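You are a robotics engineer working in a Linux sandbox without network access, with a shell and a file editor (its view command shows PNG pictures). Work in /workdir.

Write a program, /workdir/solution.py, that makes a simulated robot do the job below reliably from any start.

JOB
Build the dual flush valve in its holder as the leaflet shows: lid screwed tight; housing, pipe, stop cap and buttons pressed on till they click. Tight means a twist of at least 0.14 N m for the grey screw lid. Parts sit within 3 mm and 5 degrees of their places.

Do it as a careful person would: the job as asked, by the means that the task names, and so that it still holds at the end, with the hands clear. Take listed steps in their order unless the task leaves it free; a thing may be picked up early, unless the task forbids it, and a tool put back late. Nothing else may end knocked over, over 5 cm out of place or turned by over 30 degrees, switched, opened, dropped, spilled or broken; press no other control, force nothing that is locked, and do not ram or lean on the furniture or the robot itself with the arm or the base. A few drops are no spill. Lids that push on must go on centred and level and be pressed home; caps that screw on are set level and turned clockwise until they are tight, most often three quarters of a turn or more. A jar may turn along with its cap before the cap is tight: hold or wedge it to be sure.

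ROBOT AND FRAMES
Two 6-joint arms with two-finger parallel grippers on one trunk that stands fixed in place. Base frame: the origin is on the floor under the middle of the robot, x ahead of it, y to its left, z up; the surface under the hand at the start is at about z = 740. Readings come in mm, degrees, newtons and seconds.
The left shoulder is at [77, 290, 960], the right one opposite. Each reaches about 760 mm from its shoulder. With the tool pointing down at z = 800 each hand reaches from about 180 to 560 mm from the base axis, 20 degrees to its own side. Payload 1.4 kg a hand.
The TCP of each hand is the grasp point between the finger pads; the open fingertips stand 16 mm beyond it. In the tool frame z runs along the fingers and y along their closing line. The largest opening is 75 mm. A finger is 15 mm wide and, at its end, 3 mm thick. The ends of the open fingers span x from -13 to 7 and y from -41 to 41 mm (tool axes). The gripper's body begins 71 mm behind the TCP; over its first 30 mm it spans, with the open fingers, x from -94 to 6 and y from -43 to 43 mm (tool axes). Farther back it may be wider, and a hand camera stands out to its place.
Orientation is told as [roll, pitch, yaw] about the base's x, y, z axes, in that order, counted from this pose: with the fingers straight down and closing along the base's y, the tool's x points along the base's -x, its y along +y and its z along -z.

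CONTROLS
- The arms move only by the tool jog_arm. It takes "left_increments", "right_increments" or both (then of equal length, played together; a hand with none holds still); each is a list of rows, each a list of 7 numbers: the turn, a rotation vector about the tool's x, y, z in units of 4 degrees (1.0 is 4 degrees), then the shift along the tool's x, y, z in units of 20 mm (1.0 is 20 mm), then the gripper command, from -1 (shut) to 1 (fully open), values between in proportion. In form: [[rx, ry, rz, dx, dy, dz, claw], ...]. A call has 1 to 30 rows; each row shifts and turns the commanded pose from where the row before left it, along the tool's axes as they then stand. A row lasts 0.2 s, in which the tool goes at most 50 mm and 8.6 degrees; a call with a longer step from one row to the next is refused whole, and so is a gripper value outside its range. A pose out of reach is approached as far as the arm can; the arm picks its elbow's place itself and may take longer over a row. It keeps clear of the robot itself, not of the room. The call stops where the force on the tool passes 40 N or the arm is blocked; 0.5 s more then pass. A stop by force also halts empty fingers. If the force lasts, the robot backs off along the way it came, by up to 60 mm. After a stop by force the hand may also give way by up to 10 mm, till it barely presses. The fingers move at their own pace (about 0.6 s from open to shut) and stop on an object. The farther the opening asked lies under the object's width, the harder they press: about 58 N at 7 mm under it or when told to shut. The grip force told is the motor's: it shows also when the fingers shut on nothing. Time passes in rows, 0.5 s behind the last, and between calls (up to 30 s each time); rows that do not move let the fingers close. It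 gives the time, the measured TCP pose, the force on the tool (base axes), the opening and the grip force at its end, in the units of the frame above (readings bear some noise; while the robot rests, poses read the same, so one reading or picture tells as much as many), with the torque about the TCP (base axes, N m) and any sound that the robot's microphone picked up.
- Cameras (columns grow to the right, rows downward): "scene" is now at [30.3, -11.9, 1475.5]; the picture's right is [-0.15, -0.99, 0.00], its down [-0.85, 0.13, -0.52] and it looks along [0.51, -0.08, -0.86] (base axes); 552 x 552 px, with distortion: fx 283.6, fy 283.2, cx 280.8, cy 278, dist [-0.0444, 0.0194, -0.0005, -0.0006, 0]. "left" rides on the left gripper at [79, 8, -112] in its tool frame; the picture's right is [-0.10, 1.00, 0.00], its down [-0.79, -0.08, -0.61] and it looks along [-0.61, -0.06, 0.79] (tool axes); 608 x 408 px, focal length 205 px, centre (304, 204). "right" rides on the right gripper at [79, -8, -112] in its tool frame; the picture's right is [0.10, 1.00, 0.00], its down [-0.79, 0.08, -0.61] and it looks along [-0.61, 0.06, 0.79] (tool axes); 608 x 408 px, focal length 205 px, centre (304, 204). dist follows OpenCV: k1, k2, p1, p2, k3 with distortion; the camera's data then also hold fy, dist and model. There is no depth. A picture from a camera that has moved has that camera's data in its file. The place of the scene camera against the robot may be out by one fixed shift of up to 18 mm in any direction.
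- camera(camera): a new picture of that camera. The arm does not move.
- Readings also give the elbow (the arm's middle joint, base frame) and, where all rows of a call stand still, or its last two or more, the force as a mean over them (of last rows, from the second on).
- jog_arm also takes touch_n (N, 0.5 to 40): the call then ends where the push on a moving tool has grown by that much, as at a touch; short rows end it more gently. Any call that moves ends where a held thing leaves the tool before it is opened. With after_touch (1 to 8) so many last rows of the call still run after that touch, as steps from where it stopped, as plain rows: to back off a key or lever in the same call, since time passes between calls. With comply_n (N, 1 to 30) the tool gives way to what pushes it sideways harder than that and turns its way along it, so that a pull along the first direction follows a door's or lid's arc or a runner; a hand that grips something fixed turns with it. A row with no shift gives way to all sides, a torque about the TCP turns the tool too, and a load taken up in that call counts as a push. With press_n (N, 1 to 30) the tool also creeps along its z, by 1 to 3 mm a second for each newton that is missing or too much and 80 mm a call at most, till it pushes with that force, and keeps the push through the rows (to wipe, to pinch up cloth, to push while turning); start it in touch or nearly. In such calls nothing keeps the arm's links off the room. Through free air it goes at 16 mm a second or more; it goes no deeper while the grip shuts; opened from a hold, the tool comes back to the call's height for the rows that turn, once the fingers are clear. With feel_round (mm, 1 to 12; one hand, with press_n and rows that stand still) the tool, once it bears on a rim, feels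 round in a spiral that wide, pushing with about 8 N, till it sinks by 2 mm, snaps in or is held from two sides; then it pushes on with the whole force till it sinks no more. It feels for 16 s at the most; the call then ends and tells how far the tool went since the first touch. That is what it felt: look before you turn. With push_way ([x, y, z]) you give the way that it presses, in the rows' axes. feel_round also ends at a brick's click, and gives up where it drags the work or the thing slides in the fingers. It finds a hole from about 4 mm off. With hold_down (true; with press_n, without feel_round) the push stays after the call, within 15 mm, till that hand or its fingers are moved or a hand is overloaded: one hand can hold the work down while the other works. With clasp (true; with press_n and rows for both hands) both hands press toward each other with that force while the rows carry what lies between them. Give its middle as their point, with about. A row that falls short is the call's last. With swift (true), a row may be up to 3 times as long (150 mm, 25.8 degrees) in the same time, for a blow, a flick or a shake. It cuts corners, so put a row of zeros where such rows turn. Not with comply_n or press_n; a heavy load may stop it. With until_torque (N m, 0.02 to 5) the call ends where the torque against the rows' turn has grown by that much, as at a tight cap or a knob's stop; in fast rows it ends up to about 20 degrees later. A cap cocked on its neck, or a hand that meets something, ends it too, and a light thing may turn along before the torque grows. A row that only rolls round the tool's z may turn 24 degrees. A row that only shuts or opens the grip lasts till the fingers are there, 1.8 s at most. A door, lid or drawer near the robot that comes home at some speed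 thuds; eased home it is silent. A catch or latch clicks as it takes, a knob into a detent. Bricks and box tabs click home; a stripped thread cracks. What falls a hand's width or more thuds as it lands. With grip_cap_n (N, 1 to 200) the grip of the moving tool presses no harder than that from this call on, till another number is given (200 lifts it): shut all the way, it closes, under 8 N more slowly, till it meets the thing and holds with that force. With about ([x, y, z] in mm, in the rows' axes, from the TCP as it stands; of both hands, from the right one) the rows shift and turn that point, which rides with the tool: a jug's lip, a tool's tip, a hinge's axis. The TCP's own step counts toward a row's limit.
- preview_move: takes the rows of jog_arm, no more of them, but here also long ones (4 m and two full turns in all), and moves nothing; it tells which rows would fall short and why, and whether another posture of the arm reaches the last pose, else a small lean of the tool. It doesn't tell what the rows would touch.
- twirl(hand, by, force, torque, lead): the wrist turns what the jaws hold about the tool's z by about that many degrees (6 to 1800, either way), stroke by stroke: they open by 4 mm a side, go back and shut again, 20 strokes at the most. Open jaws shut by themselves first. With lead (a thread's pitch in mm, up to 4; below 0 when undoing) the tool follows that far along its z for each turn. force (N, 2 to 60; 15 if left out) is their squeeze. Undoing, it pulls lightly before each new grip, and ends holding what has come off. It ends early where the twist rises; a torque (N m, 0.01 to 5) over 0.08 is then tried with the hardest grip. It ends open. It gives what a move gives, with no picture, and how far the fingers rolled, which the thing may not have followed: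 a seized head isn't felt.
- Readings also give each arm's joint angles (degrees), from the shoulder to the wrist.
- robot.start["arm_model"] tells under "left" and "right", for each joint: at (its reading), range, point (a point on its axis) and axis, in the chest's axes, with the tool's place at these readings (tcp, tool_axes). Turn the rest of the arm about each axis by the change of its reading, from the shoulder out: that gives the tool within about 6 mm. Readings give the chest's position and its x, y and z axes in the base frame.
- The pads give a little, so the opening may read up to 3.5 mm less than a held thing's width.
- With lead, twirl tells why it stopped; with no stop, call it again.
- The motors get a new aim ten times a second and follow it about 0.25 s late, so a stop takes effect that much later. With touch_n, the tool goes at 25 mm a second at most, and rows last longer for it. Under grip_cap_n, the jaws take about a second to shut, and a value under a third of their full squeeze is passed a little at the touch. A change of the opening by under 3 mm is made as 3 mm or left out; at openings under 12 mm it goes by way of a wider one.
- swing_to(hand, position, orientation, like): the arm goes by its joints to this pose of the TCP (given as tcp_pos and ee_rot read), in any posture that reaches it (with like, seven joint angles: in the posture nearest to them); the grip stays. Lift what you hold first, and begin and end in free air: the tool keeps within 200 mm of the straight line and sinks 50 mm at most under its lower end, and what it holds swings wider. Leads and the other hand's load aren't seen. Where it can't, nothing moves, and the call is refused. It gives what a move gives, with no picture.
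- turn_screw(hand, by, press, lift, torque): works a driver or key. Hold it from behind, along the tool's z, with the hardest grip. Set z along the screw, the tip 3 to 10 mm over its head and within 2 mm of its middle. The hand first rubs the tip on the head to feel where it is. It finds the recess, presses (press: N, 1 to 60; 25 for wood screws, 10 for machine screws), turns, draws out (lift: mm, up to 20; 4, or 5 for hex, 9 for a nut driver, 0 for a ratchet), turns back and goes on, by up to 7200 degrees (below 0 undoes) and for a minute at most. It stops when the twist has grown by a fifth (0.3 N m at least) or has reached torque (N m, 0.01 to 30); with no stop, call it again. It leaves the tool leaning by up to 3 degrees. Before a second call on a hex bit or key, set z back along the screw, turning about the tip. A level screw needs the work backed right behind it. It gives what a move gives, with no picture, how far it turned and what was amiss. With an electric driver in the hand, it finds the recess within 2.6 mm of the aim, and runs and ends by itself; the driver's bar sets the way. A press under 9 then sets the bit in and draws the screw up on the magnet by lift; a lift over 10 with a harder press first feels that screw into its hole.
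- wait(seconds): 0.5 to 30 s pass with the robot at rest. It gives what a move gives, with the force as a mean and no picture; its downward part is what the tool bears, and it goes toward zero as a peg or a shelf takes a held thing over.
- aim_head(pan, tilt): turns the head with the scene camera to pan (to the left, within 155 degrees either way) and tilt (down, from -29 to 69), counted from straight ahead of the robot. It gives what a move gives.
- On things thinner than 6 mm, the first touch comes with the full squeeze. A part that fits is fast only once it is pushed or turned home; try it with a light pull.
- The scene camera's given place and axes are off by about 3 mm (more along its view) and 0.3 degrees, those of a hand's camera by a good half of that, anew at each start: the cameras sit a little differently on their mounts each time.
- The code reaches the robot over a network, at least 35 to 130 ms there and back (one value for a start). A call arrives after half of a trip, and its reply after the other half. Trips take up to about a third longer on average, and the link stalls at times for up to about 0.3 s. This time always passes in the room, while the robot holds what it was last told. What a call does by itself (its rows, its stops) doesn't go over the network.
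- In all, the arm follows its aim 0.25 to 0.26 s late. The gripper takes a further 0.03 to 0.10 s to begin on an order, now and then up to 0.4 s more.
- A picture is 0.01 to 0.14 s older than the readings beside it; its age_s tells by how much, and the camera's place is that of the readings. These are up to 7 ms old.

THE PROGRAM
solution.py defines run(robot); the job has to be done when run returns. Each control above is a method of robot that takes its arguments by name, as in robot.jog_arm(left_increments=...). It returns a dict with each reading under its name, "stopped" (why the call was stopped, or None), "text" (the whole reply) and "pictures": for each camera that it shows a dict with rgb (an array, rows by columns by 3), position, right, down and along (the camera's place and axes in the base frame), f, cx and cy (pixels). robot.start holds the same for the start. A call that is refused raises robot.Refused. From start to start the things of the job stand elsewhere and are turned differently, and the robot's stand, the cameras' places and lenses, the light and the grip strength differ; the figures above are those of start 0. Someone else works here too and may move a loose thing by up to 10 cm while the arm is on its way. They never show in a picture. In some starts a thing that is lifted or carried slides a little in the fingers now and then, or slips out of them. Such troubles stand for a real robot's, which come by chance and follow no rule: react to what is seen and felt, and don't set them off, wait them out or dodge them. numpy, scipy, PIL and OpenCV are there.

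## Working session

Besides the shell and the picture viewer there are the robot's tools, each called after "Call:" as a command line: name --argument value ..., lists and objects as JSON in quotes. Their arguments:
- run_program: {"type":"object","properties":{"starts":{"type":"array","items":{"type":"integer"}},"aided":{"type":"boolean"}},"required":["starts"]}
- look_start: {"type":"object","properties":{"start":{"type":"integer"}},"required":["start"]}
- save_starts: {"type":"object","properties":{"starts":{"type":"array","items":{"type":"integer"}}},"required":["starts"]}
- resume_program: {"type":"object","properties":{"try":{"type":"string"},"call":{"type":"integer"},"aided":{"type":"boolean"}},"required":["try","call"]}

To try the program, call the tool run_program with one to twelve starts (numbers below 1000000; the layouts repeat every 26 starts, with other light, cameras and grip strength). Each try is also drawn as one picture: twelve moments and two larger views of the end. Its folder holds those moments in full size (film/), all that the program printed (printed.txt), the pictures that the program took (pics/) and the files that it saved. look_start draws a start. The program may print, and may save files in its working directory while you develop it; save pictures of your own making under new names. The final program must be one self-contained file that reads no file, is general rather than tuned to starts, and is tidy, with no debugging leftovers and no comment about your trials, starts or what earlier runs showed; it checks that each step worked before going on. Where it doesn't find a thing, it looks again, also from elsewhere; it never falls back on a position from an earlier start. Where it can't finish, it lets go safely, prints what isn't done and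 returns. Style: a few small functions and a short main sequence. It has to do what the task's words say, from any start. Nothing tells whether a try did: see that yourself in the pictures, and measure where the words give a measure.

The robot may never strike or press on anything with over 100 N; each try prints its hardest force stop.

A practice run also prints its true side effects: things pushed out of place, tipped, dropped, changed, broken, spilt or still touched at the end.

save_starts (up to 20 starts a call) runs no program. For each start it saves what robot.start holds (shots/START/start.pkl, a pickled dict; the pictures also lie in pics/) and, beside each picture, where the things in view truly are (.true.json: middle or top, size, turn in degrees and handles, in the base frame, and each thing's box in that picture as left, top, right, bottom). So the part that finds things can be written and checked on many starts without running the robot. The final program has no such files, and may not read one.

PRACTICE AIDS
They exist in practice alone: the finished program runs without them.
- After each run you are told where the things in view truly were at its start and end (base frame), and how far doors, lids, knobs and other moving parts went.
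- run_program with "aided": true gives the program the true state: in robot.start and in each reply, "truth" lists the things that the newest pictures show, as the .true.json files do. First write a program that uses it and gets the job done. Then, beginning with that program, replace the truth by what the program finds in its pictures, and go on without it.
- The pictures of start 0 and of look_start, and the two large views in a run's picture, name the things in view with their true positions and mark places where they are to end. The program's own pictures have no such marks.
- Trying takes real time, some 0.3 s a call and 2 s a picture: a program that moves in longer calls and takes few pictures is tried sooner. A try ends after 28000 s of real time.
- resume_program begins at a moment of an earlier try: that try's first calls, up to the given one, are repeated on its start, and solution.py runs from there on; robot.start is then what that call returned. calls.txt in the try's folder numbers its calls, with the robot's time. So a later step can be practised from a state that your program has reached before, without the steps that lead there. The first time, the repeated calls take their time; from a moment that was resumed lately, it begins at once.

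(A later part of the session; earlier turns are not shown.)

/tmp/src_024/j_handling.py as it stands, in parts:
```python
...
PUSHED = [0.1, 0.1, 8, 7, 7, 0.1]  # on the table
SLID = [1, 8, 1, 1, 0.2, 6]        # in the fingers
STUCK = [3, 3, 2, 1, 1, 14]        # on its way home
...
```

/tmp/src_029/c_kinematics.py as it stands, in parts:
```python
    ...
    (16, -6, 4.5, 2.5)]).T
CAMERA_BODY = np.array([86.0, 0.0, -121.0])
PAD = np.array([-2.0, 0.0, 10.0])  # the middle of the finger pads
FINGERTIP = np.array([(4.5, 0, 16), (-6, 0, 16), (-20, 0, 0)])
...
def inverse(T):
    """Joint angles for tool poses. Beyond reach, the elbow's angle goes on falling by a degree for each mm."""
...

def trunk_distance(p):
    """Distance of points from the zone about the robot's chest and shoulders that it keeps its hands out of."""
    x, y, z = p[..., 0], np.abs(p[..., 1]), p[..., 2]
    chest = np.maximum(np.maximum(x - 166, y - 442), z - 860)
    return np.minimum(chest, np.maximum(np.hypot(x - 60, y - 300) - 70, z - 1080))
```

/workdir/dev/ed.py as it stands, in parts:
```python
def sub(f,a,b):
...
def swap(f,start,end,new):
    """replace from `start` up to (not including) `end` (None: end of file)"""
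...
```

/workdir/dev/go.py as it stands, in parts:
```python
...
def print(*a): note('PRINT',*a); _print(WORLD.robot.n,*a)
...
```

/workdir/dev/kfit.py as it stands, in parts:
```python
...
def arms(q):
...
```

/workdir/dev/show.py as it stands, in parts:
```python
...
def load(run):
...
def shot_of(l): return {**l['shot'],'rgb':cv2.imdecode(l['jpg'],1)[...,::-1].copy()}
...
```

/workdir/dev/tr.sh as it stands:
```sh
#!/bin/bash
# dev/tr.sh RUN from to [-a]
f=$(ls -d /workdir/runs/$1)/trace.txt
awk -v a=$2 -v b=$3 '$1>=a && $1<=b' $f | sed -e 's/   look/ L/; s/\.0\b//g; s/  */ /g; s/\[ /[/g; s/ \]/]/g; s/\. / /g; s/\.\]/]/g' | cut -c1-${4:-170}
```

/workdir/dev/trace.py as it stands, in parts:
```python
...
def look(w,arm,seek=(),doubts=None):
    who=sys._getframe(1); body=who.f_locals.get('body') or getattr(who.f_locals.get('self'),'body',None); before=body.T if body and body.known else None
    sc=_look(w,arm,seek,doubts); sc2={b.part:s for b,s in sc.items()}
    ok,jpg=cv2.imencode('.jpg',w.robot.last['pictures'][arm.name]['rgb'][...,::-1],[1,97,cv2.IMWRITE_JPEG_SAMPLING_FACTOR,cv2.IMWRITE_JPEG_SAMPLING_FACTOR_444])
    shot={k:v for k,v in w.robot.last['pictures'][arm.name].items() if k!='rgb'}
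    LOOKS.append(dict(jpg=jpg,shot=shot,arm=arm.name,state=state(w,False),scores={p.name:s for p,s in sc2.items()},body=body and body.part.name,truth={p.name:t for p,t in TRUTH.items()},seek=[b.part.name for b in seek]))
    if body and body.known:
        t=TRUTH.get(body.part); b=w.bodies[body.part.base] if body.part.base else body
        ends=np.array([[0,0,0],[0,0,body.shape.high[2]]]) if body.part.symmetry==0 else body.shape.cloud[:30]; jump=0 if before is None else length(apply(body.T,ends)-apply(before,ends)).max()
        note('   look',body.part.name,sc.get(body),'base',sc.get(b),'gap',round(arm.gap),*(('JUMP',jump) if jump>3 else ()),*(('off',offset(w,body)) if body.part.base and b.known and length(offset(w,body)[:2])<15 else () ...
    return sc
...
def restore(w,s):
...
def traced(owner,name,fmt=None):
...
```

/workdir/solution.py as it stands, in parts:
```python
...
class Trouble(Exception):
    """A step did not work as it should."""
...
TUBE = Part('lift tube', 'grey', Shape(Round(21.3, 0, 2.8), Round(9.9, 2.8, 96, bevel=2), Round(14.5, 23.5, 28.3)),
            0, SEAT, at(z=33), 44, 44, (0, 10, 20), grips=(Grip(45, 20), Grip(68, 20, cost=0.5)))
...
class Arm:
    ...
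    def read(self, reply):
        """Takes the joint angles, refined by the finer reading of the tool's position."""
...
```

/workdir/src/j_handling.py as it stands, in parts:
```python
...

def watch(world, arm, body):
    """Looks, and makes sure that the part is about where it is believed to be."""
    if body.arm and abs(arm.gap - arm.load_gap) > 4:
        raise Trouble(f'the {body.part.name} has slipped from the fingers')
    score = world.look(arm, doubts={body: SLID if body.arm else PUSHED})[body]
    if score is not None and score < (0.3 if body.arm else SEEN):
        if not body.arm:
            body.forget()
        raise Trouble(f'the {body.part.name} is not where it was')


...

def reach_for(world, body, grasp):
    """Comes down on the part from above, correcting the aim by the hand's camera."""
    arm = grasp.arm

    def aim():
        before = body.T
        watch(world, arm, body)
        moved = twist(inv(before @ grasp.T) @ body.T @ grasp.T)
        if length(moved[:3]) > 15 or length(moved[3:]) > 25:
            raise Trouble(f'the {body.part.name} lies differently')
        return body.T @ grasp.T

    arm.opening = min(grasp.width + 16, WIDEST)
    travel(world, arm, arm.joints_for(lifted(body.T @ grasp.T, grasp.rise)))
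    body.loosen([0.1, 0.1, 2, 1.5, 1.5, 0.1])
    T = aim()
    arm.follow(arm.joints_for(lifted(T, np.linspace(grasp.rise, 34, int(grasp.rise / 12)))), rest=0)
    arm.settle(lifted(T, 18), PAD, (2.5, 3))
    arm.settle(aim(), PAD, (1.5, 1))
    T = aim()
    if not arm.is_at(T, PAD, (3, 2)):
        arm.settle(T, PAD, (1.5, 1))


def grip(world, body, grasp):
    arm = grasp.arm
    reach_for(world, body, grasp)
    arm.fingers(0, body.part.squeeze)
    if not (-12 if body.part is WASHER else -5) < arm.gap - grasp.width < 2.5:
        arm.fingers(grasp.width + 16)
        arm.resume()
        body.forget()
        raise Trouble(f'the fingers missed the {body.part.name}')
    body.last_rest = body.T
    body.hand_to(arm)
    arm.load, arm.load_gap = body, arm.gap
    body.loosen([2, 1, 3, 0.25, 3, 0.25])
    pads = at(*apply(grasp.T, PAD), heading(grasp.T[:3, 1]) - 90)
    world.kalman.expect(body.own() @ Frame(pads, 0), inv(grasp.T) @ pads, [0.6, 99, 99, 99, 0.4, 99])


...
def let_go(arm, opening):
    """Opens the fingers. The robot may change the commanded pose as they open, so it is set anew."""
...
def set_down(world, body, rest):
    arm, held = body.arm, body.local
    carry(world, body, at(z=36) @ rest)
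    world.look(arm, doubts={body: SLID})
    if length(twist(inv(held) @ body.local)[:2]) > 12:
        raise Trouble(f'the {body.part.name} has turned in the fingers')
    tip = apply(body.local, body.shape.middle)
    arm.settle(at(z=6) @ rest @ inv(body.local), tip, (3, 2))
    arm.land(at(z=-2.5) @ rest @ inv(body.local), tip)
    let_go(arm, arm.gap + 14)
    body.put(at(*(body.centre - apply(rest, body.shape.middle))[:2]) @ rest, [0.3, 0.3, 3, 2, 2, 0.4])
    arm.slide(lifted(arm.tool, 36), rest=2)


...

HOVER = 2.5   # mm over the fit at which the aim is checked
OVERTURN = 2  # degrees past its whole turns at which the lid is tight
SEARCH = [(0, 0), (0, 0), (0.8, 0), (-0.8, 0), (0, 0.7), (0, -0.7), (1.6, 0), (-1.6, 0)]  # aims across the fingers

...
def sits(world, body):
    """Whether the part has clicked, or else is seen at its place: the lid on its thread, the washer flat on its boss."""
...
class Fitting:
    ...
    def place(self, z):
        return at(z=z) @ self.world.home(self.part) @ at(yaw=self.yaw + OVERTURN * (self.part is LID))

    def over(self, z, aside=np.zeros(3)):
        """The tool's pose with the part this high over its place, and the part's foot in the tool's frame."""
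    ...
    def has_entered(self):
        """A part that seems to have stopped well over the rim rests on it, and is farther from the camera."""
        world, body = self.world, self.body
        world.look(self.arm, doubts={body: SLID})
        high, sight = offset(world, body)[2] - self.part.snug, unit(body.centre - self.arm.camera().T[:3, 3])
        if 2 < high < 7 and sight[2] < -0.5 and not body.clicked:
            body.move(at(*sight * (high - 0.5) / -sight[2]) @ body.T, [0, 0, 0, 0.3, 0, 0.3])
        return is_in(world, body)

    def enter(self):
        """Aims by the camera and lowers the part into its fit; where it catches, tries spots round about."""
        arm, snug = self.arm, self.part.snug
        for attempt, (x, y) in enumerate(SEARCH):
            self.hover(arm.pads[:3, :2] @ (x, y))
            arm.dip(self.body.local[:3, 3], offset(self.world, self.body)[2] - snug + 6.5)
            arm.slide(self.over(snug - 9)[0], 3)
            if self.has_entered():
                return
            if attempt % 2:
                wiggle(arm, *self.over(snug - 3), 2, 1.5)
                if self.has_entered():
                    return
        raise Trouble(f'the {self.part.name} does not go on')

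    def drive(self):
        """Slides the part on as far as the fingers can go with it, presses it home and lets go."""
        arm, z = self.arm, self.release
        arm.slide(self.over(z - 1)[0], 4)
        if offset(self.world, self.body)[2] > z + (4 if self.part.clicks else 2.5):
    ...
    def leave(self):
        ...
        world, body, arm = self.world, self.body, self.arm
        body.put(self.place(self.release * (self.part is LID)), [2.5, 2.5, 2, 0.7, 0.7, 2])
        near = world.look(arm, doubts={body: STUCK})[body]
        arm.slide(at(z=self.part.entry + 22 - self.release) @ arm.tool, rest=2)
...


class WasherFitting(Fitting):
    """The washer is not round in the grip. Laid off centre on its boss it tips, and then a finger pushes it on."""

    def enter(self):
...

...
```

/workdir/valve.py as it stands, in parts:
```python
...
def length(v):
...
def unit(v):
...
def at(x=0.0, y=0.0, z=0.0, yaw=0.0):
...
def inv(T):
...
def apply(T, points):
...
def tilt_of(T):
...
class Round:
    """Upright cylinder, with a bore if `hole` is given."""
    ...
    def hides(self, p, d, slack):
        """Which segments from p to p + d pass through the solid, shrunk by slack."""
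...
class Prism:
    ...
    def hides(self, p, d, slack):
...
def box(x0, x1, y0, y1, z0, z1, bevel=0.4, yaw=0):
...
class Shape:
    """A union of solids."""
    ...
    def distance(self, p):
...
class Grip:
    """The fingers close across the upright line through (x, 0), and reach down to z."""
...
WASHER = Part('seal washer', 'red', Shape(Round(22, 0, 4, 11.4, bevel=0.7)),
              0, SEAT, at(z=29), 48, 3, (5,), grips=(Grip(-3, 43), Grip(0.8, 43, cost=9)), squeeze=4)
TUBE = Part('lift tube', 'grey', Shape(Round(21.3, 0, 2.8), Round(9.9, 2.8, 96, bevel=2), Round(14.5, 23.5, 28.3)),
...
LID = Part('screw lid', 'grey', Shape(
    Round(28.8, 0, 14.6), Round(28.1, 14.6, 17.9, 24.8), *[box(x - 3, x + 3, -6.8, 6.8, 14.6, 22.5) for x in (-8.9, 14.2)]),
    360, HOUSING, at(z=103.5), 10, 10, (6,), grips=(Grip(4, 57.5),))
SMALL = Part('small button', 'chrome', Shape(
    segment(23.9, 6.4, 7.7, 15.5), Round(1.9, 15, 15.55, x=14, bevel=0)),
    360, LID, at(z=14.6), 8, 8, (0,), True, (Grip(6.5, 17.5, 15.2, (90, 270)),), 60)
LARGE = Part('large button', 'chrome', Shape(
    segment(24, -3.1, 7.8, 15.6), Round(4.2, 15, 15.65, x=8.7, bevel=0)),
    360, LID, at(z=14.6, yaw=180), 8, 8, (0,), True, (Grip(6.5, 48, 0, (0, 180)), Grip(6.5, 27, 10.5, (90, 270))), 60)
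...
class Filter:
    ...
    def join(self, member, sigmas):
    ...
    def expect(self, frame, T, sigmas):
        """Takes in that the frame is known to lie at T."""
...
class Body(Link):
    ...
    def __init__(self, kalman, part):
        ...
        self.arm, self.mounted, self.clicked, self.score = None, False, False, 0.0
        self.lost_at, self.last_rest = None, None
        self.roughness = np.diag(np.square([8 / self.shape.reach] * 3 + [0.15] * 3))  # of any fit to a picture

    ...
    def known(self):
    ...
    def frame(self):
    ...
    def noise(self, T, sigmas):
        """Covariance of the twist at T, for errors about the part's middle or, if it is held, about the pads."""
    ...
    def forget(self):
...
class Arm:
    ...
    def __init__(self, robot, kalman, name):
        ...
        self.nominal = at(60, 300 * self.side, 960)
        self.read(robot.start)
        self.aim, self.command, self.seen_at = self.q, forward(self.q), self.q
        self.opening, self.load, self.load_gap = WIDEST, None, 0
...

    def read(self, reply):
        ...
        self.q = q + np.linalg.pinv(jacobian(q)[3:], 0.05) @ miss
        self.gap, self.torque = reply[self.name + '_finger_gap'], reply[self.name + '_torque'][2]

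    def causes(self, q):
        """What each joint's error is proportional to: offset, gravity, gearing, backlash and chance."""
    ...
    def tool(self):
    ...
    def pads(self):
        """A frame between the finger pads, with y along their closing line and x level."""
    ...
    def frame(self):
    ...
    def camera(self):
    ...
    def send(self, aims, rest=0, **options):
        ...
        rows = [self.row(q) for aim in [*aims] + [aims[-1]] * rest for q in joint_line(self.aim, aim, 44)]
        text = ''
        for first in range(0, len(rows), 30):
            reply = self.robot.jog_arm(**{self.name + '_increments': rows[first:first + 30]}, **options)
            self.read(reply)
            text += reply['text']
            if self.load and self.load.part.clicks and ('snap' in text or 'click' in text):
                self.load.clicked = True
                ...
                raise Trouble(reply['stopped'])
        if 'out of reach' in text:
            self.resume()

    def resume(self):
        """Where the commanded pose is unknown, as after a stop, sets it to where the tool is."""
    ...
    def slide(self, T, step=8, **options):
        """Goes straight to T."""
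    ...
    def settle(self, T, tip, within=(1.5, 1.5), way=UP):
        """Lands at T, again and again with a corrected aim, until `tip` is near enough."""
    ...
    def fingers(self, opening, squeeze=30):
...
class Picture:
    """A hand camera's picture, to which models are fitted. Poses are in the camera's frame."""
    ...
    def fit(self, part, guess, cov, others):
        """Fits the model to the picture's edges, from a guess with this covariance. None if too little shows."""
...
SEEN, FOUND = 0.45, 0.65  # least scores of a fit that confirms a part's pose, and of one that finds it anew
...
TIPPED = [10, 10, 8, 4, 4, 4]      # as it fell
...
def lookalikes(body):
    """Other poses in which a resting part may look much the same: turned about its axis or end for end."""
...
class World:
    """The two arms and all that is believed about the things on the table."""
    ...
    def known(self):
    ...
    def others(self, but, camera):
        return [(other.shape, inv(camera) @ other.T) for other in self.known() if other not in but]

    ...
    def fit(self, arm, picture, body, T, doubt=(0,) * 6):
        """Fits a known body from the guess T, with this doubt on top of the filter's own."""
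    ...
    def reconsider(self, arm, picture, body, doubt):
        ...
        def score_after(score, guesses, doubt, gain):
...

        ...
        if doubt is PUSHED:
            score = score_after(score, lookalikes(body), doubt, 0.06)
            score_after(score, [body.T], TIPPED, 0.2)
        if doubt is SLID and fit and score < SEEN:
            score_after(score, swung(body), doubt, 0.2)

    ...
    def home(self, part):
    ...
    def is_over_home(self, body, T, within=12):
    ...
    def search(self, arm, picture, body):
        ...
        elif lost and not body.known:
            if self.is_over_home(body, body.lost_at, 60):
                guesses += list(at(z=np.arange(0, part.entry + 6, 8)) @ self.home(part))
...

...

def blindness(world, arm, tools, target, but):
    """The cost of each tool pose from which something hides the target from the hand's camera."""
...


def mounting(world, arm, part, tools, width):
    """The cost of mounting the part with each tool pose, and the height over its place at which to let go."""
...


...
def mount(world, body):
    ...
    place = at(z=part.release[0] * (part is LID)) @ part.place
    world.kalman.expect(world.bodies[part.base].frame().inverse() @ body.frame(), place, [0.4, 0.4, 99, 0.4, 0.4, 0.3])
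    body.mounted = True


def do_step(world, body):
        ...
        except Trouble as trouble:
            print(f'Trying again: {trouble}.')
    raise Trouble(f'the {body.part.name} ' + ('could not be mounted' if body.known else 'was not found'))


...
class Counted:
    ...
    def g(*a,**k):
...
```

```bash
cd /workdir && grep "state seal" runs/029_start6[18]/trace.txt; cat build.py dev/go.py; cat >> dev/trace.py <<'E'
traced(Arm,'fingers',lambda r,arm,opening,*a:(round(float(opening)),'->',arm.gap))
E
python build.py dev/trace.py dev/go.py "029_start61:seal washer"; python - <<'E'
import re
s=open('/workdir/solution.py').read()
s+='''
_do2=do_step
def do_step(w,body):
    if body.part is TUBE: raise Trouble('enough')
    return _do2(w,body)
'''
open('/workdir/solution.py','w').write(s)
E
```

```text
runs/029_start61/trace.txt:74 p22 == state seal washer
runs/029_start68/trace.txt:76 p26 == state seal washer
"""python build.py [dev files] [run:key]  ->  solution.py (+ valve.py for imports)"""
import glob,sys,pickle,zlib,base64
def source(): return '\n\n'.join(open(f).read() for f in sorted(glob.glob('/workdir/src/*.py')))
if __name__=='__main__':
    s=source(); open('/workdir/valve.py','w').write(s+'\n\n'+open('/workdir/dev/trace.py').read())
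    for f in sys.argv[1:]:
        if ':' in f:
            r,k=f.split(':'); r=sorted(glob.glob(f'/workdir/runs/{r}*'),key=len)[0]; S=pickle.load(open(r+'/trace.pkl','rb'))[1]; st=[v for n,v in S.items() if k in n][-1]
            s+='\nSTATE='+repr(base64.b64encode(zlib.compress(pickle.dumps(st))))+'\n'; print(r,'call',st['n'])
        else: s+='\n\n'+open(f).read()
    open('/workdir/solution.py','w').write(s)
_run,_World,_do,_find,_survey,_print=run,World,do_step,find_holder,survey,print
def print(*a): note('PRINT',*a); _print(WORLD.robot.n,*a)
def do_step(w,body):
    if 'STATE' in globals() and body.mounted: return
    keep(w,body.part.name); return _do(w,body)
def find_holder(w):
    if 'STATE' not in globals(): _find(w)
def survey(w,*a):
    if a or 'STATE' not in globals(): _survey(w,*a)
    if not a: note([(b.part.name[:9],round(float(b.score),2),*([np.round(b.centre-TRUTH[b.part]['centre']).tolist()] if b.known and b.part in TRUTH else [])) for b in w.bodies.values()])
def run(robot):
    global World
    w=begin(robot); t=time.time(); World=lambda r:w
    try: _run(robot)
    finally: finish(); _print(round(time.time()-t),'s',len(LOOKS),'pics',round(time.process_time()),'cpu')
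/workdir/runs/029_start61 call 74
```

Call:
resume_program --try "029_start61" --call 74 --aided true

```text
start 61: the program crashed; ended at 207 s after 0 calls; force stops 0; side effects: none; picture: runs/030_start61/film.png
truly, at the start (base frame, mm): valve seat middle [470.0, 61.0, 798.0], turned 96.0 degrees; red seal washer middle [475.0, -246.0, 758.0], turned -103.0 degrees; grey lift tube middle [558.0, -291.0, 788.0], turned 32.0 degrees; blue float middle [319.0, -143.0, 755.0], turned 156.0 degrees; steel ring weight middle [372.0, 59.0, 744.0], turned 80.0 degrees; green float middle [346.0, -294.0, 754.0], turned 113.0 degrees; white valve housing middle [349.0, 182.0, 768.0], turned -138.0 degrees; black overflow pipe middle [449.0, -356.0, 808.0], turned -103.0 degrees; yellow stop cap middle [300.0, -405.0, 747.0], turned -31.0 degrees; grey screw lid middle [554.0, -147.0, 751.0], turned 87.0 degrees; large flush button middle [558.0, 71.0, 748.0], turned -77.0 degrees; small flush button middle [463.0, 318.0, 748.0], turned 57.0 degrees; peg board middle [462.0, -303.0, 757.0], turned -103.0 degrees; valve leaflet middle [728.0, -52.0, 873.0], turned -84.0 degrees
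truly, at the end (base frame, mm): valve seat middle [447.0, -103.0, 806.0], turned -90.0 degrees; red seal washer middle [475.0, -246.0, 758.0], turned -103.0 degrees; grey lift tube middle [558.0, -291.0, 788.0], turned 32.0 degrees; blue float middle [319.0, -143.0, 755.0], turned 156.0 degrees; steel ring weight middle [372.0, 59.0, 744.0], turned 80.0 degrees; green float middle [346.0, -294.0, 754.0], turned 113.0 degrees; white valve housing middle [349.0, 182.0, 768.0], turned -138.0 degrees; black overflow pipe middle [449.0, -356.0, 808.0], turned -103.0 degrees; yellow stop cap middle [300.0, -405.0, 747.0], turned -31.0 degrees; grey screw lid middle [554.0, -147.0, 751.0], turned 87.0 degrees; large flush button middle [558.0, 71.0, 748.0], turned -77.0 degrees; small flush button middle [463.0, 318.0, 748.0], turned 57.0 degrees; peg board middle [462.0, -303.0, 757.0], turned -103.0 degrees; valve leaflet middle [728.0, -52.0, 873.0], turned -84.0 degrees
Traceback (most recent call last):
  File "solution.py", line 2021, in run
    w=begin(robot); t=time.time(); World=lambda r:w
  File "solution.py", line 1972, in begin
    WORLD=World(r); restore(WORLD,s); r.n=s['n']
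  File "solution.py", line 1008, in __init__
    self.align_camera(arm, Picture(robot.start['pictures'][arm.name], arm))
                           ~~~~~~~^^^^^^^^^^^^^^^^^^^^^^^^^^^^^^^^^^^^^^^^
  File "solution.py", line 823, in __init__
    self.rgb = cv2.GaussianBlur(shot['rgb'].astype(np.float32), (0, 0), 0.6)
                                ~~~~^^^^^^^
KeyError: 'rgb'
```

```bash
cd /workdir && python - <<'E'
p='dev/trace.py'; s=open(p).read()
s=s.replace("        WORLD=World(r); restore(WORLD,s)","        for h in s['shots'].values(): h['rgb']=np.full((408,608,3),100,np.uint8)\n        World.align_camera=lambda *a:None\n        WORLD=World(r); restore(WORLD,s)")
open(p,'w').write(s)
open('dev/until.py','w').write('''_do2=do_step
def do_step(w,body):
    if body.part.name==UNTIL: raise Trouble('enough')
    return _do2(w,body)
''')
E
echo "UNTIL='lift tube'" > /tmp/u.py; python build.py dev/trace.py dev/go.py dev/until.py /tmp/u.py "029_start61:seal washer"
```

```text
/workdir/runs/029_start61 call 74
```

Call:
resume_program --try "029_start61" --call 74 --aided true

```text
start 61: the program ran to its end; ended at 286 s after 38 calls; force stops 0; side effects: none; picture: runs/031_start61/film.png
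truly, at the start (base frame, mm): valve seat middle [470.0, 61.0, 798.0], turned 96.0 degrees; red seal washer middle [475.0, -246.0, 758.0], turned -103.0 degrees; grey lift tube middle [558.0, -291.0, 788.0], turned 32.0 degrees; blue float middle [319.0, -143.0, 755.0], turned 156.0 degrees; steel ring weight middle [372.0, 59.0, 744.0], turned 80.0 degrees; green float middle [346.0, -294.0, 754.0], turned 113.0 degrees; white valve housing middle [349.0, 182.0, 768.0], turned -138.0 degrees; black overflow pipe middle [449.0, -356.0, 808.0], turned -103.0 degrees; yellow stop cap middle [300.0, -405.0, 747.0], turned -31.0 degrees; grey screw lid middle [554.0, -147.0, 751.0], turned 87.0 degrees; large flush button middle [558.0, 71.0, 748.0], turned -77.0 degrees; small flush button middle [463.0, 318.0, 748.0], turned 57.0 degrees; peg board middle [462.0, -303.0, 757.0], turned -103.0 degrees; valve leaflet middle [728.0, -52.0, 873.0], turned -84.0 degrees
truly, at the end (base frame, mm): valve seat middle [447.0, -103.0, 806.0], turned -89.0 degrees; red seal washer middle [446.0, -100.0, 780.0], turned -74.0 degrees; grey lift tube middle [558.0, -291.0, 788.0], turned 32.0 degrees; blue float middle [319.0, -143.0, 755.0], turned 156.0 degrees; steel ring weight middle [372.0, 59.0, 744.0], turned 80.0 degrees; green float middle [346.0, -294.0, 754.0], turned 113.0 degrees; white valve housing middle [349.0, 182.0, 768.0], turned -138.0 degrees; black overflow pipe middle [449.0, -356.0, 808.0], turned -103.0 degrees; yellow stop cap middle [300.0, -405.0, 747.0], turned -31.0 degrees; grey screw lid middle [554.0, -147.0, 751.0], turned 87.0 degrees; large flush button middle [558.0, 71.0, 748.0], turned -77.0 degrees; small flush button middle [463.0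, 318.0, 748.0], turned 57.0 degrees; peg board middle [462.0, -303.0, 757.0], turned -103.0 degrees
108 Stopped: enough.
112 Not done: lift tube, blue float, ring weight, housing, green float, stop cap, overflow pipe, screw lid, small button, large button
76 s 9 pics 9 cpu
```

```bash
cd /workdir && dev/tr.sh 031_start61 84 200 150 | sed 's/ L seal washer/ L/'
```

```text
85 p4 L None base None gap 40 err [-0.4 -4.5 0.6] true [471, -247, 791] 1 -103.00
87 p5 L None base 0.85 gap 40 off [-4.7 -1.8 67.9] err [0.1 -4.5 0.7] true [442, -102, 847] 1 -73.00
89 p5 settle [-0.1 -0.3 54.2] x2
90 p6 L None base 0.83 gap 40 off [-0.2 -0.6 54.2] err [-0.5 -4.2 0.1] true [447, -101, 834] 1 -73.00
91 p6 slide [3.2 -0.7 20.3]
93 p6 settle [2.1 -0.5 11.4] x2
94 p7 L None base 0.87 gap 44 off [2 -0.5 11.3] err [-0.3 -4.2 0.2] true [449, -101, 791] 0 -73.00
96 p7 settle [2.3 0.8 5.8] x2
97 p7 fingers 62 -> 62.60
103 p7 fingers 43 -> 43.90
104 p7 fingers 56 -> 55.80
106 p8 L 0.77 base 0.85 gap 56 off [-1 -0.1 -1.1] err [0.2 -4.6 -1.3] true [446, -100, 780] 0 -74.00
108 p9 L 0.93 base 0.85 gap 56 off [-0.9 -0 -1.2] err [0.2 -4.6 -1.4] true [446, -100, 780] 0 -74.00
108 p9 PRINT Stopped: enough.
109 p9 fingers 85 -> 75.10
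110 p9 fingers 66 -> 66.00
112 p9 PRINT Not done: lift tube, blue float, ring weight, housing, green float, stop cap, overflow pipe, screw lid, small button, large button
```

```bash
cd /workdir && cat > solution.py <<'E'
def run(robot):
    s=robot.start
    print({k:s[k] for k in s if k.startswith('right_') and 'elbow' not in k})
E
```

```text
(no output)
```

Call:
resume_program --try "029_start61" --call 99

```text
start 61: the program ran to its end; ended at 259 s after 0 calls; force stops 0; side effects: valve seat is still touched; picture: runs/032_start61/film.png
truly, at the start (base frame, mm): valve seat middle [470.0, 61.0, 798.0], turned 96.0 degrees; red seal washer middle [475.0, -246.0, 758.0], turned -103.0 degrees; grey lift tube middle [558.0, -291.0, 788.0], turned 32.0 degrees; blue float middle [319.0, -143.0, 755.0], turned 156.0 degrees; steel ring weight middle [372.0, 59.0, 744.0], turned 80.0 degrees; green float middle [346.0, -294.0, 754.0], turned 113.0 degrees; white valve housing middle [349.0, 182.0, 768.0], turned -138.0 degrees; black overflow pipe middle [449.0, -356.0, 808.0], turned -103.0 degrees; yellow stop cap middle [300.0, -405.0, 747.0], turned -31.0 degrees; grey screw lid middle [554.0, -147.0, 751.0], turned 87.0 degrees; large flush button middle [558.0, 71.0, 748.0], turned -77.0 degrees; small flush button middle [463.0, 318.0, 748.0], turned 57.0 degrees; peg board middle [462.0, -303.0, 757.0], turned -103.0 degrees; valve leaflet middle [728.0, -52.0, 873.0], turned -84.0 degrees
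truly, at the end (base frame, mm): valve seat middle [447.0, -103.0, 806.0], turned -89.0 degrees; red seal washer middle [449.0, -98.0, 782.0], turned -57.0 degrees; grey lift tube middle [558.0, -291.0, 788.0], turned 32.0 degrees; blue float middle [319.0, -143.0, 755.0], turned 156.0 degrees; steel ring weight middle [372.0, 59.0, 744.0], turned 80.0 degrees; green float middle [346.0, -294.0, 754.0], turned 113.0 degrees; white valve housing middle [349.0, 182.0, 768.0], turned -138.0 degrees; black overflow pipe middle [449.0, -356.0, 808.0], turned -103.0 degrees; yellow stop cap middle [300.0, -405.0, 747.0], turned -31.0 degrees; grey screw lid middle [554.0, -147.0, 751.0], turned 87.0 degrees; large flush button middle [558.0, 71.0, 748.0], turned -77.0 degrees; small flush button middle [463.0, 318.0, 748.0], turned 57.0 degrees; peg board middle [462.0, -303.0, 757.0], turned -103.0 degrees; valve leaflet middle [728.0, -52.0, 873.0], turned -84.0 degrees
{'right_tcp_pos': [443.1, -100.6, 792.0], 'right_ee_rot': [0.6, -4.7, -42.0], 'right_wrist_force': [-0.5, 1.3, 2.5], 'right_mean force': [-0.79, 0.77, 1.79], 'right_torque': [-0.11, 0.0, -0.01], 'right_finger_gap': 51.0, 'right_gripper_force': 6.0, 'right_joint angles': [23.7, 46.2, 0.0, 82.9, 48.5, 94.0, 65.6]}
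```

Call:
resume_program --try "029_start61" --call 115

```text
start 61: the program ran to its end; ended at 285 s after 0 calls; force stops 0; side effects: valve seat is still touched; picture: runs/033_start61/film.png
truly, at the start (base frame, mm): valve seat middle [470.0, 61.0, 798.0], turned 96.0 degrees; red seal washer middle [475.0, -246.0, 758.0], turned -103.0 degrees; grey lift tube middle [558.0, -291.0, 788.0], turned 32.0 degrees; blue float middle [319.0, -143.0, 755.0], turned 156.0 degrees; steel ring weight middle [372.0, 59.0, 744.0], turned 80.0 degrees; green float middle [346.0, -294.0, 754.0], turned 113.0 degrees; white valve housing middle [349.0, 182.0, 768.0], turned -138.0 degrees; black overflow pipe middle [449.0, -356.0, 808.0], turned -103.0 degrees; yellow stop cap middle [300.0, -405.0, 747.0], turned -31.0 degrees; grey screw lid middle [554.0, -147.0, 751.0], turned 87.0 degrees; large flush button middle [558.0, 71.0, 748.0], turned -77.0 degrees; small flush button middle [463.0, 318.0, 748.0], turned 57.0 degrees; peg board middle [462.0, -303.0, 757.0], turned -103.0 degrees; valve leaflet middle [728.0, -52.0, 873.0], turned -84.0 degrees
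truly, at the end (base frame, mm): valve seat middle [447.0, -103.0, 806.0], turned -90.0 degrees; red seal washer middle [449.0, -97.0, 782.0], turned -57.0 degrees; grey lift tube middle [558.0, -291.0, 788.0], turned 32.0 degrees; blue float middle [319.0, -143.0, 755.0], turned 156.0 degrees; steel ring weight middle [372.0, 59.0, 744.0], turned 80.0 degrees; green float middle [346.0, -294.0, 754.0], turned 113.0 degrees; white valve housing middle [349.0, 182.0, 768.0], turned -138.0 degrees; black overflow pipe middle [449.0, -356.0, 808.0], turned -103.0 degrees; yellow stop cap middle [300.0, -405.0, 747.0], turned -31.0 degrees; grey screw lid middle [554.0, -147.0, 751.0], turned 87.0 degrees; large flush button middle [558.0, 71.0, 748.0], turned -77.0 degrees; small flush button middle [463.0, 318.0, 748.0], turned 57.0 degrees; peg board middle [462.0, -303.0, 757.0], turned -103.0 degrees; valve leaflet middle [728.0, -52.0, 873.0], turned -84.0 degrees
{'right_tcp_pos': [442.7, -95.7, 791.8], 'right_ee_rot': [-5.5, -12.2, -40.4], 'right_wrist_force': [-2.9, -2.0, 4.3], 'right_mean force': [-0.51, -1.1, 3.41], 'right_torque': [0.01, 0.06, 0.04], 'right_finger_gap': 49.3, 'right_gripper_force': 6.2, 'right_joint angles': [27.9, 49.1, 0.0, 77.1, 54.5, 103.3, 68.9]}
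```

```bash
cd /workdir && python build.py && cat > /tmp/c.py <<'E'
import sys; sys.path.insert(0,'/workdir/dev'); sys.path.insert(0,'/workdir')
from show import *
w,L,S=load('029_start56')
rows=[]
for i in (99,100,101,102,103,104):
    l=L[i-1]; restore(w,l['state']); a=w.arms[l['arm']=='right']; cam=a.tool@a.mount.local; sh=shot_of(l); g=sh['rgb'].astype(float)
    dark=(g[...,0]-g[...,2]<8)&(g.mean(2)<75)
    pts=[]
    for u in range(150,600,6):
        col=dark[:,u]
        if col[:6].all():
            v=np.argmin(col)
            if 8<v<230: pts.append((u,v-.5))
    pts=np.array(pts)
    if len(pts)<20: print(i,'few',cam[:3,3]); continue
    for _ in range(4):
        k=np.polyfit(*pts.T,1); r=np.abs(np.polyval(k,pts[:,0])-pts[:,1]); pts=pts[r<max(1.5,np.percentile(r,75))]
    rays=np.c_[(pts[[0,-1]]-[sh['cx']-.5,sh['cy']-.5])/sh['f'],[1,1]]@cam[:3,:3].T
    n=unit(np.cross(*rays)); print(i,len(pts),cam[:3,3],np.round(n,3).tolist()); rows.append((n[0],n[2],n@(cam[:3,3]*[1,0,1])+n[1]*cam[1,3]))
R=np.array(rows); print(np.linalg.lstsq(R[:,:2],R[:,2],rcond=None)[0])
E
python /tmp/c.py
```

```text
99 55 [118.  -37.5 969. ] [0.927, -0.004, 0.374]
100 59 [116.1 -36.8 931.4] [0.847, 0.003, 0.532]
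101 few [ 209.5  -20.7 1025. ]
102 few [ 198.1   -0.4 1025.4]
103 56 [115.1 -37.  969. ] [0.919, -0.001, 0.395]
104 54 [116.3 -35.6 931.7] [0.847, -0.001, 0.532]
[164.  855.4]
```

```bash
cd /workdir && cat > /tmp/b.py <<'E'
import sys,glob; sys.path.insert(0,'/workdir/dev'); sys.path.insert(0,'/workdir')
from show import *
np.set_printoptions(precision=1)
for r in sorted(glob.glob('/workdir/runs/02[89]_start*')):
    w,L,S=load(r.split('/')[-1])
    for part in (SMALL,LARGE):
        out=[]
        for i,l in enumerate(L):
            if l['body']!=part.name: continue
            restore(w,l['state']); b=w.bodies[part]
            if not b.arm or not b.known or len(out)>=4: continue
            a=b.arm; pic=Picture(shot_of(l),a); cam=a.tool@a.mount.local
            f=pic.fit(part,inv(cam)@b.T,b.noise(b.T,[1,7,1,1,.3,1.5])+b.roughness,w.others([b],cam))
            if not f: out.append('-'); continue
            T=cam@f.T
            out.append(f"t{l['truth'][part.name]['tilt']:2d} e{tilt_of(b.T):2.0f} f{tilt_of(T):2.0f} ({l['scores'][part.name] or 0:.2f}>{f.score:.2f})")
        if out: print(r[-9:],part.name[:5],' | '.join(out))
E
python /tmp/b.py
```

```text
8_start10 small t 1 e 0 f 1 (0.67>0.68) | t 1 e 1 f 1 (0.65>0.67) | t 1 e 1 f 0 (0.83>0.81) | t 1 e 1 f 1 (0.72>0.66)
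8_start10 large t 1 e 0 f 1 (0.98>0.98) | t 2 e 2 f 3 (0.99>0.99) | t 1 e 0 f 0 (1.00>1.00) | t 1 e 1 f 1 (1.03>1.03)
8_start11 small t 0 e 0 f 0 (0.89>0.78) | t 0 e 1 f 1 (0.79>0.81) | t 0 e 1 f 2 (0.66>0.64) | t 1 e 2 f 2 (0.79>0.79)
8_start11 large t 0 e 0 f 1 (0.89>0.86) | t 1 e 2 f 2 (0.84>0.85) | t 0 e 1 f 1 (0.84>0.85) | t 0 e 0 f 0 (0.87>0.88)
8_start12 small t 1 e 1 f 5 (0.76>0.77) | t 1 e 0 f 5 (0.63>0.67) | t 1 e 1 f 1 (0.74>0.73) | t 1 e 1 f 3 (0.73>0.73)
8_start12 large t 2 e 9 f 4 (0.76>0.79) | t10 e 0 f 1 (0.76>0.76) | t 9 e 1 f 3 (0.71>0.74) | t 9 e 1 f 2 (0.72>0.74)
8_start15 small t 1 e 1 f 3 (0.84>0.86) | t 1 e 1 f 1 (0.76>0.72) | t 1 e 0 f 1 (0.62>0.62) | t 1 e 0 f 1 (0.70>0.69)
8_start15 large t 1 e 0 f 0 (0.84>0.85) | t 1 e 2 f 2 (0.82>0.81) | t 0 e 1 f 5 (0.95>1.00) | t 1 e 2 f 6 (0.87>0.93)
28_start3 small t 1 e 1 f 1 (0.81>0.80) | t 1 e 1 f 1 (0.63>0.64) | t 1 e 1 f 2 (0.76>0.79) | t 1 e 0 f 2 (0.78>0.79)
28_start3 large t 1 e 1 f 1 (0.87>0.89) | t 0 e 1 f 0 (0.72>0.66) | t 1 e 2 f 3 (0.73>0.72) | t 1 e 1 f 1 (0.89>0.91)
28_start5 small t 0 e 0 f 2 (0.61>0.63) | t 1 e 1 f 2 (0.69>0.69) | t 0 e 1 f 2 (0.72>0.69) | t 1 e 0 f 1 (0.76>0.77)
28_start5 large t 0 e 1 f 9 (0.53>0.56) | t 0 e 1 f 7 (0.74>0.83) | t 0 e 0 f 7 (0.78>0.82) | t 0 e 1 f 7 (0.77>0.83)
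28_start8 small t 0 e 0 f 2 (0.64>0.64) | t 1 e 1 f 1 (0.73>0.69) | t 1 e 0 f 1 (0.61>0.62) | t 1 e 0 f 1 (0.68>0.69)
28_start8 large t 0 e 1 f 4 (0.79>0.79) | t 0 e 1 f 2 (0.75>0.76) | t 1 e 1 f 2 (0.89>0.89) | t 1 e 0 f 1 (0.76>0.76)
9_start52 small t 0 e 0 f 1 (0.74>0.73) | t 2 e 2 f 3 (0.60>0.64) | t 0 e 2 f 1 (0.74>0.73) | t 0 e 1 f 0 (0.80>0.79)
9_start52 large t 1 e 1 f 0 (0.85>0.86) | t 1 e 1 f 3 (0.98>0.98) | t 1 e 1 f 2 (0.95>0.96) | t 2 e 1 f 2 (0.91>0.92)
9_start53 small t 1 e 1 f 1 (0.75>0.77) | t 0 e 0 f 3 (0.74>0.72) | t 1 e 1 f 2 (0.83>0.84) | t 1 e 1 f 1 (0.73>0.76)
9_start53 large t 1 e 1 f 1 (0.86>0.84) | t 1 e 0 f 1 (0.80>0.80) | t 0 e 0 f 0 (0.85>0.85) | t 0 e 0 f 0 (0.87>0.87)
9_start54 small t 0 e 0 f 1 (0.80>0.83) | t 1 e 1 f 3 (0.68>0.67) | t 1 e 0 f 0 (0.67>0.64) | t 1 e 0 f 1 (0.67>0.68)
9_start54 large t 0 e 1 f 5 (0.66>0.67) | t 1 e 0 f 6 (0.75>0.74) | t 2 e 1 f 7 (0.80>0.81) | t 2 e 1 f 7 (0.79>0.83)
9_start58 small t 0 e 0 f 1 (0.79>0.80) | t 0 e 1 f 1 (0.78>0.79) | t 1 e 0 f 0 (0.89>0.91) | t 1 e 0 f 0 (0.79>0.78)
9_start58 large t 1 e 1 f 1 (0.80>0.84) | t 1 e 1 f 0 (0.82>0.83) | t 0 e 0 f 1 (0.70>0.70) | t 1 e 1 f 2 (0.96>0.96)
9_start59 small t 0 e 0 f 0 (0.74>0.76) | t 2 e 2 f 4 (0.64>0.54) | t 1 e 1 f 4 (0.74>0.73) | t 2 e 1 f 4 (0.65>0.64)
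9_start59 large t 0 e 0 f 5 (0.82>0.89) | t 2 e 2 f 5 (0.73>0.75) | t 1 e 1 f 5 (0.77>0.81) | t 1 e 1 f 6 (0.78>0.80)
9_start61 small t 0 e 1 f 1 (0.76>0.79) | t 2 e 2 f 2 (0.84>0.82) | t 0 e 1 f 3 (0.66>0.68) | t 1 e 1 f 1 (0.64>0.66)
9_start61 large t 1 e 0 f 1 (0.92>0.93) | t 1 e 1 f 2 (0.90>0.90) | t 1 e 0 f 0 (0.90>0.90) | t 0 e 0 f 1 (0.90>0.91)
9_start65 small t 1 e 1 f 1 (0.63>0.62) | t 1 e 1 f 2 (0.59>0.61) | t 0 e 1 f 1 (0.77>0.76) | t 1 e 1 f 1 (0.71>0.70)
9_start65 large t 1 e 1 f 2 (0.72>0.74) | t 0 e 1 f 1 (0.85>0.87) | t 0 e 0 f 0 (0.83>0.83) | t 1 e 1 f 1 (0.84>0.87)
9_start66 small t 0 e 0 f 3 (0.57>0.58) | t 2 e 2 f 4 (0.67>0.70) | t 1 e 1 f 2 (0.71>0.66) | t 1 e 1 f 2 (0.63>0.65)
9_start66 large t 1 e 7 f 9 (0.86>0.85) | t 8 e 2 f 2 (0.77>0.79) | t 7 e 0 f 1 (0.76>0.74) | t 7 e 0 f 0 (0.77>0.77)
9_start68 small t 0 e 0 f 1 (0.76>0.77) | t 2 e 2 f 2 (0.58>0.58) | t 1 e 1 f 1 (0.66>0.64) | t 1 e 1 f 1 (0.58>0.58)
9_start68 large t 1 e 1 f 0 (0.85>0.89) | t 1 e 1 f 1 (0.85>0.85) | t 1 e 6 f 5 (0.75>0.76) | t 5 e 1 f 0 (0.69>0.66)
```

```bash
cd /workdir && PYTHONPATH=dev python - <<'E'
from ed import *
# lid offset out, yaw tied to the base
sub('j',"self.yaw + OVERTURN * (self.part is LID))","self.yaw)")
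sub('j',"""OVERTURN = 2  # degrees past its whole turns at which the lid is tight
""","")
sub('j',"HOVER = 2.5   # mm","HOVER = 2.5  # mm")
sub('k',"""    world.kalman.expect(world.bodies[part.base].frame().inverse() @ body.frame(), place, [0.4, 0.4, 99, 0.4, 0.4, 0.3])""",
"""    world.kalman.expect(world.bodies[part.base].frame().inverse() @ body.frame(), place, [0.4, 0.4, 0.7, 0.4, 0.4, 0.3])""")
# trunk
swap('c',"def trunk_distance(p):",None,"") if False else None
s=open('src/c_kinematics.py').read(); s=s[:s.index("\n\ndef trunk_distance")]; open('src/c_kinematics.py','w').write(s)
sub('c',"""CAMERA_BODY = np""","""TRUNK = Shape(box(-100, 166, -442, 442, 700, 859), *[Round(70, 700, 1080, x=60, y=y) for y in (-300, 300)])
CAMERA_BODY = np""")
sub('h',"trunk_distance(","TRUNK.distance(")
sub('g',"""        return [(other.shape, inv(camera) @ other.T) for other in self.known() if other not in but]""",
"""        \"\"\"What may hide something from the camera, with its pose in the camera's frame.\"\"\"
        shapes = [(other.shape, other.T) for other in self.known() if other not in but] + [(TRUNK, np.eye(4))]
        return [(shape, inv(camera) @ T) for shape, T in shapes]""")
swap('i',"def blindness(","def mounting(",'''def blindness(world, arm, tools, target, body):
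    """The cost of each tool pose from which the target is hidden, or near which there has been trouble."""
    eyes = apply(tools, arm.mount.local[:3, 3]).reshape(-1, 3)
    hidden = [shape.hides(apply(inv(T), eyes), apply(inv(T), target)) for shape, T in world.others([body], np.eye(4))]
    tried = sum(3 * np.exp(-(length(eyes - eye) / 60) ** 2) for eye in body.bad_views)
    return (5 * np.any(hidden, axis=0) + tried).reshape(tools.shape[:-2])


''')
sub('d',"self.lost_at, self.last_rest = None, None","self.lost_at, self.last_rest, self.bad_views = None, None, []")
sub('k',"""            print(f'Trying again: {trouble}.')
""","""            print(f'Trying again: {trouble}.')
            body.bad_views += [arm.camera().T[:3, 3] for arm in world.arms]
""")
# doubts
sub('g',"""            score = score_after(score, lookalikes(body), doubt, 0.06)
            score_after(score, [body.T], TIPPED, 0.2)
""","""            score_after(score, lookalikes(body), doubt, 0.06)
""")
sub('g',"""            if self.is_over_home(body, body.lost_at, 60):""","""            if self.is_over_home(body, body.lost_at, 60) and part.base is not LID:""")
sub('g',"""One that was lost may also lie askew, or hang on its way home.\"\"\"""","""One that was lost may also lie askew, or hang on its way home.

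        Buttons are not sought on the lid, whose own rim looks too much like one.\"\"\"""")
sub('j','''def watch(world, arm, body):''','''def glance(world, arm, body):
    """Looks at the part, allowing for how it may have moved. Returns its score."""
    if body.arm or not world.is_over_home(body, body.T):
        doubt = SLID if body.arm else PUSHED
    else:
        doubt = None if body.clicked or body.part.colour == 'chrome' else STUCK  # chrome's edges don't tell its height
    return world.look(arm, doubts={body: doubt})[body]


def watch(world, arm, body):''')
sub('j',"score = world.look(arm, doubts={body: SLID if body.arm else PUSHED})[body]","score = glance(world, arm, body)")
sub('j',"""    world.look(arm, doubts={body: SLID})
    if length(twist""","""    glance(world, arm, body)
    if length(twist""")
sub('j',"world.look(self.arm, doubts={body: SLID})","glance(world, self.arm, body)")
swap('j',"        near = world.look(arm, doubts={body: STUCK})[body]","class WasherFitting",'''        near = glance(world, arm, body)
        arm.slide(at(z=self.part.entry + 22 - self.release) @ arm.tool, rest=2)
        scores = [score for score in (near, glance(world, arm, body)) if score is not None]
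        if not body.clicked and ('thud' in arm.heard or max(scores, default=1) < SEEN):
            body.forget()
            raise Trouble(f'the {self.part.name} is not seen at its place')


''')
# sounds
sub('e',"""        self.read(robot.start)
""","""        self.heard = ''  # since the fingers last took hold of something
        self.read(robot.start)
""")
sub('e',"""[self.name + '_torque'][2]
""","""[self.name + '_torque'][2]
        self.heard += ''.join(line for line in reply['text'].splitlines() if line.startswith('heard'))
""")
sub('e',"""        text = ''
        for first""","""        short = False
        for first""")
sub('e',"""            text += reply['text']
            if self.load and self.load.part.clicks and ('snap' in text or 'click' in text):""","""            short |= 'out of reach' in reply['text']
            if self.load and self.load.part.clicks and ('snap' in self.heard or 'click' in self.heard):""")
sub('e',"if 'out of reach' in text:","if short:")
sub('j',"arm.load, arm.load_gap = body, arm.gap","arm.load, arm.load_gap, arm.heard = body, arm.gap, ''")
sub('j',"""    reach_for(world, body, grasp)
    arm.fingers(0""","""    reach_for(world, body, grasp)
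    if sits(world, body):
        raise Trouble(f'the {body.part.name} has settled by itself')
    arm.fingers(0""")
# washer
s=open('src/j_handling.py').read(); s=s[:s.index("    def enter(self):\n        self.arm.settle(*self.over(self.release, 3")]
s+='''    def enter(self):
        """Its hole is wide of the post."""

    def drive(self):
        """Fingers that stop wide of the washer have met the seat under it, and go again a little higher."""
        arm, across = self.arm, self.arm.pads[:3, 1]
        arm.settle(*self.over(self.release, 3 * across), (0.7, 0.8))
        T, tip = self.over(0, -1.5 * across)
        T = at(z=self.place(0)[2, 3] - apply(T, FINGERTIP)[:, 2].min()) @ T
        let_go(arm, 62)
        for height in (1.9, 3.1, 4.3):
            arm.settle(at(z=height) @ T, tip, (0.7, 0.5))
            arm.fingers(43, 2)
            pushed = arm.gap < 46
            arm.fingers(60)
            arm.resume()
            if pushed:
                break
'''
open('src/j_handling.py','w').write(s)
sub('b',"Grip(0.8, 43, cost=9)","Grip(1.5, 43, cost=9)")
E
grep -n "heard" runs/029_start68/trace.txt | head -4; sed -i 's/who=sys._getframe(1); /who=sys._getframe(1); /' dev/trace.py; python build.py && python /tmp/z.py 029_start66 2.5 133 134 135 140; awk 'length>120{print FILENAME": "FNR}' src/*.py
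```

```text
150:369 p104    said ['heard: snap']
186:431 p124    said ['heard: snap']
205:462 p134    said ['heard: snap']
266:670 p159    said ['heard: snap']
src/b_parts.py: 59
src/b_parts.py: 69
src/i_plans.py: 56
src/j_handling.py: 187
```

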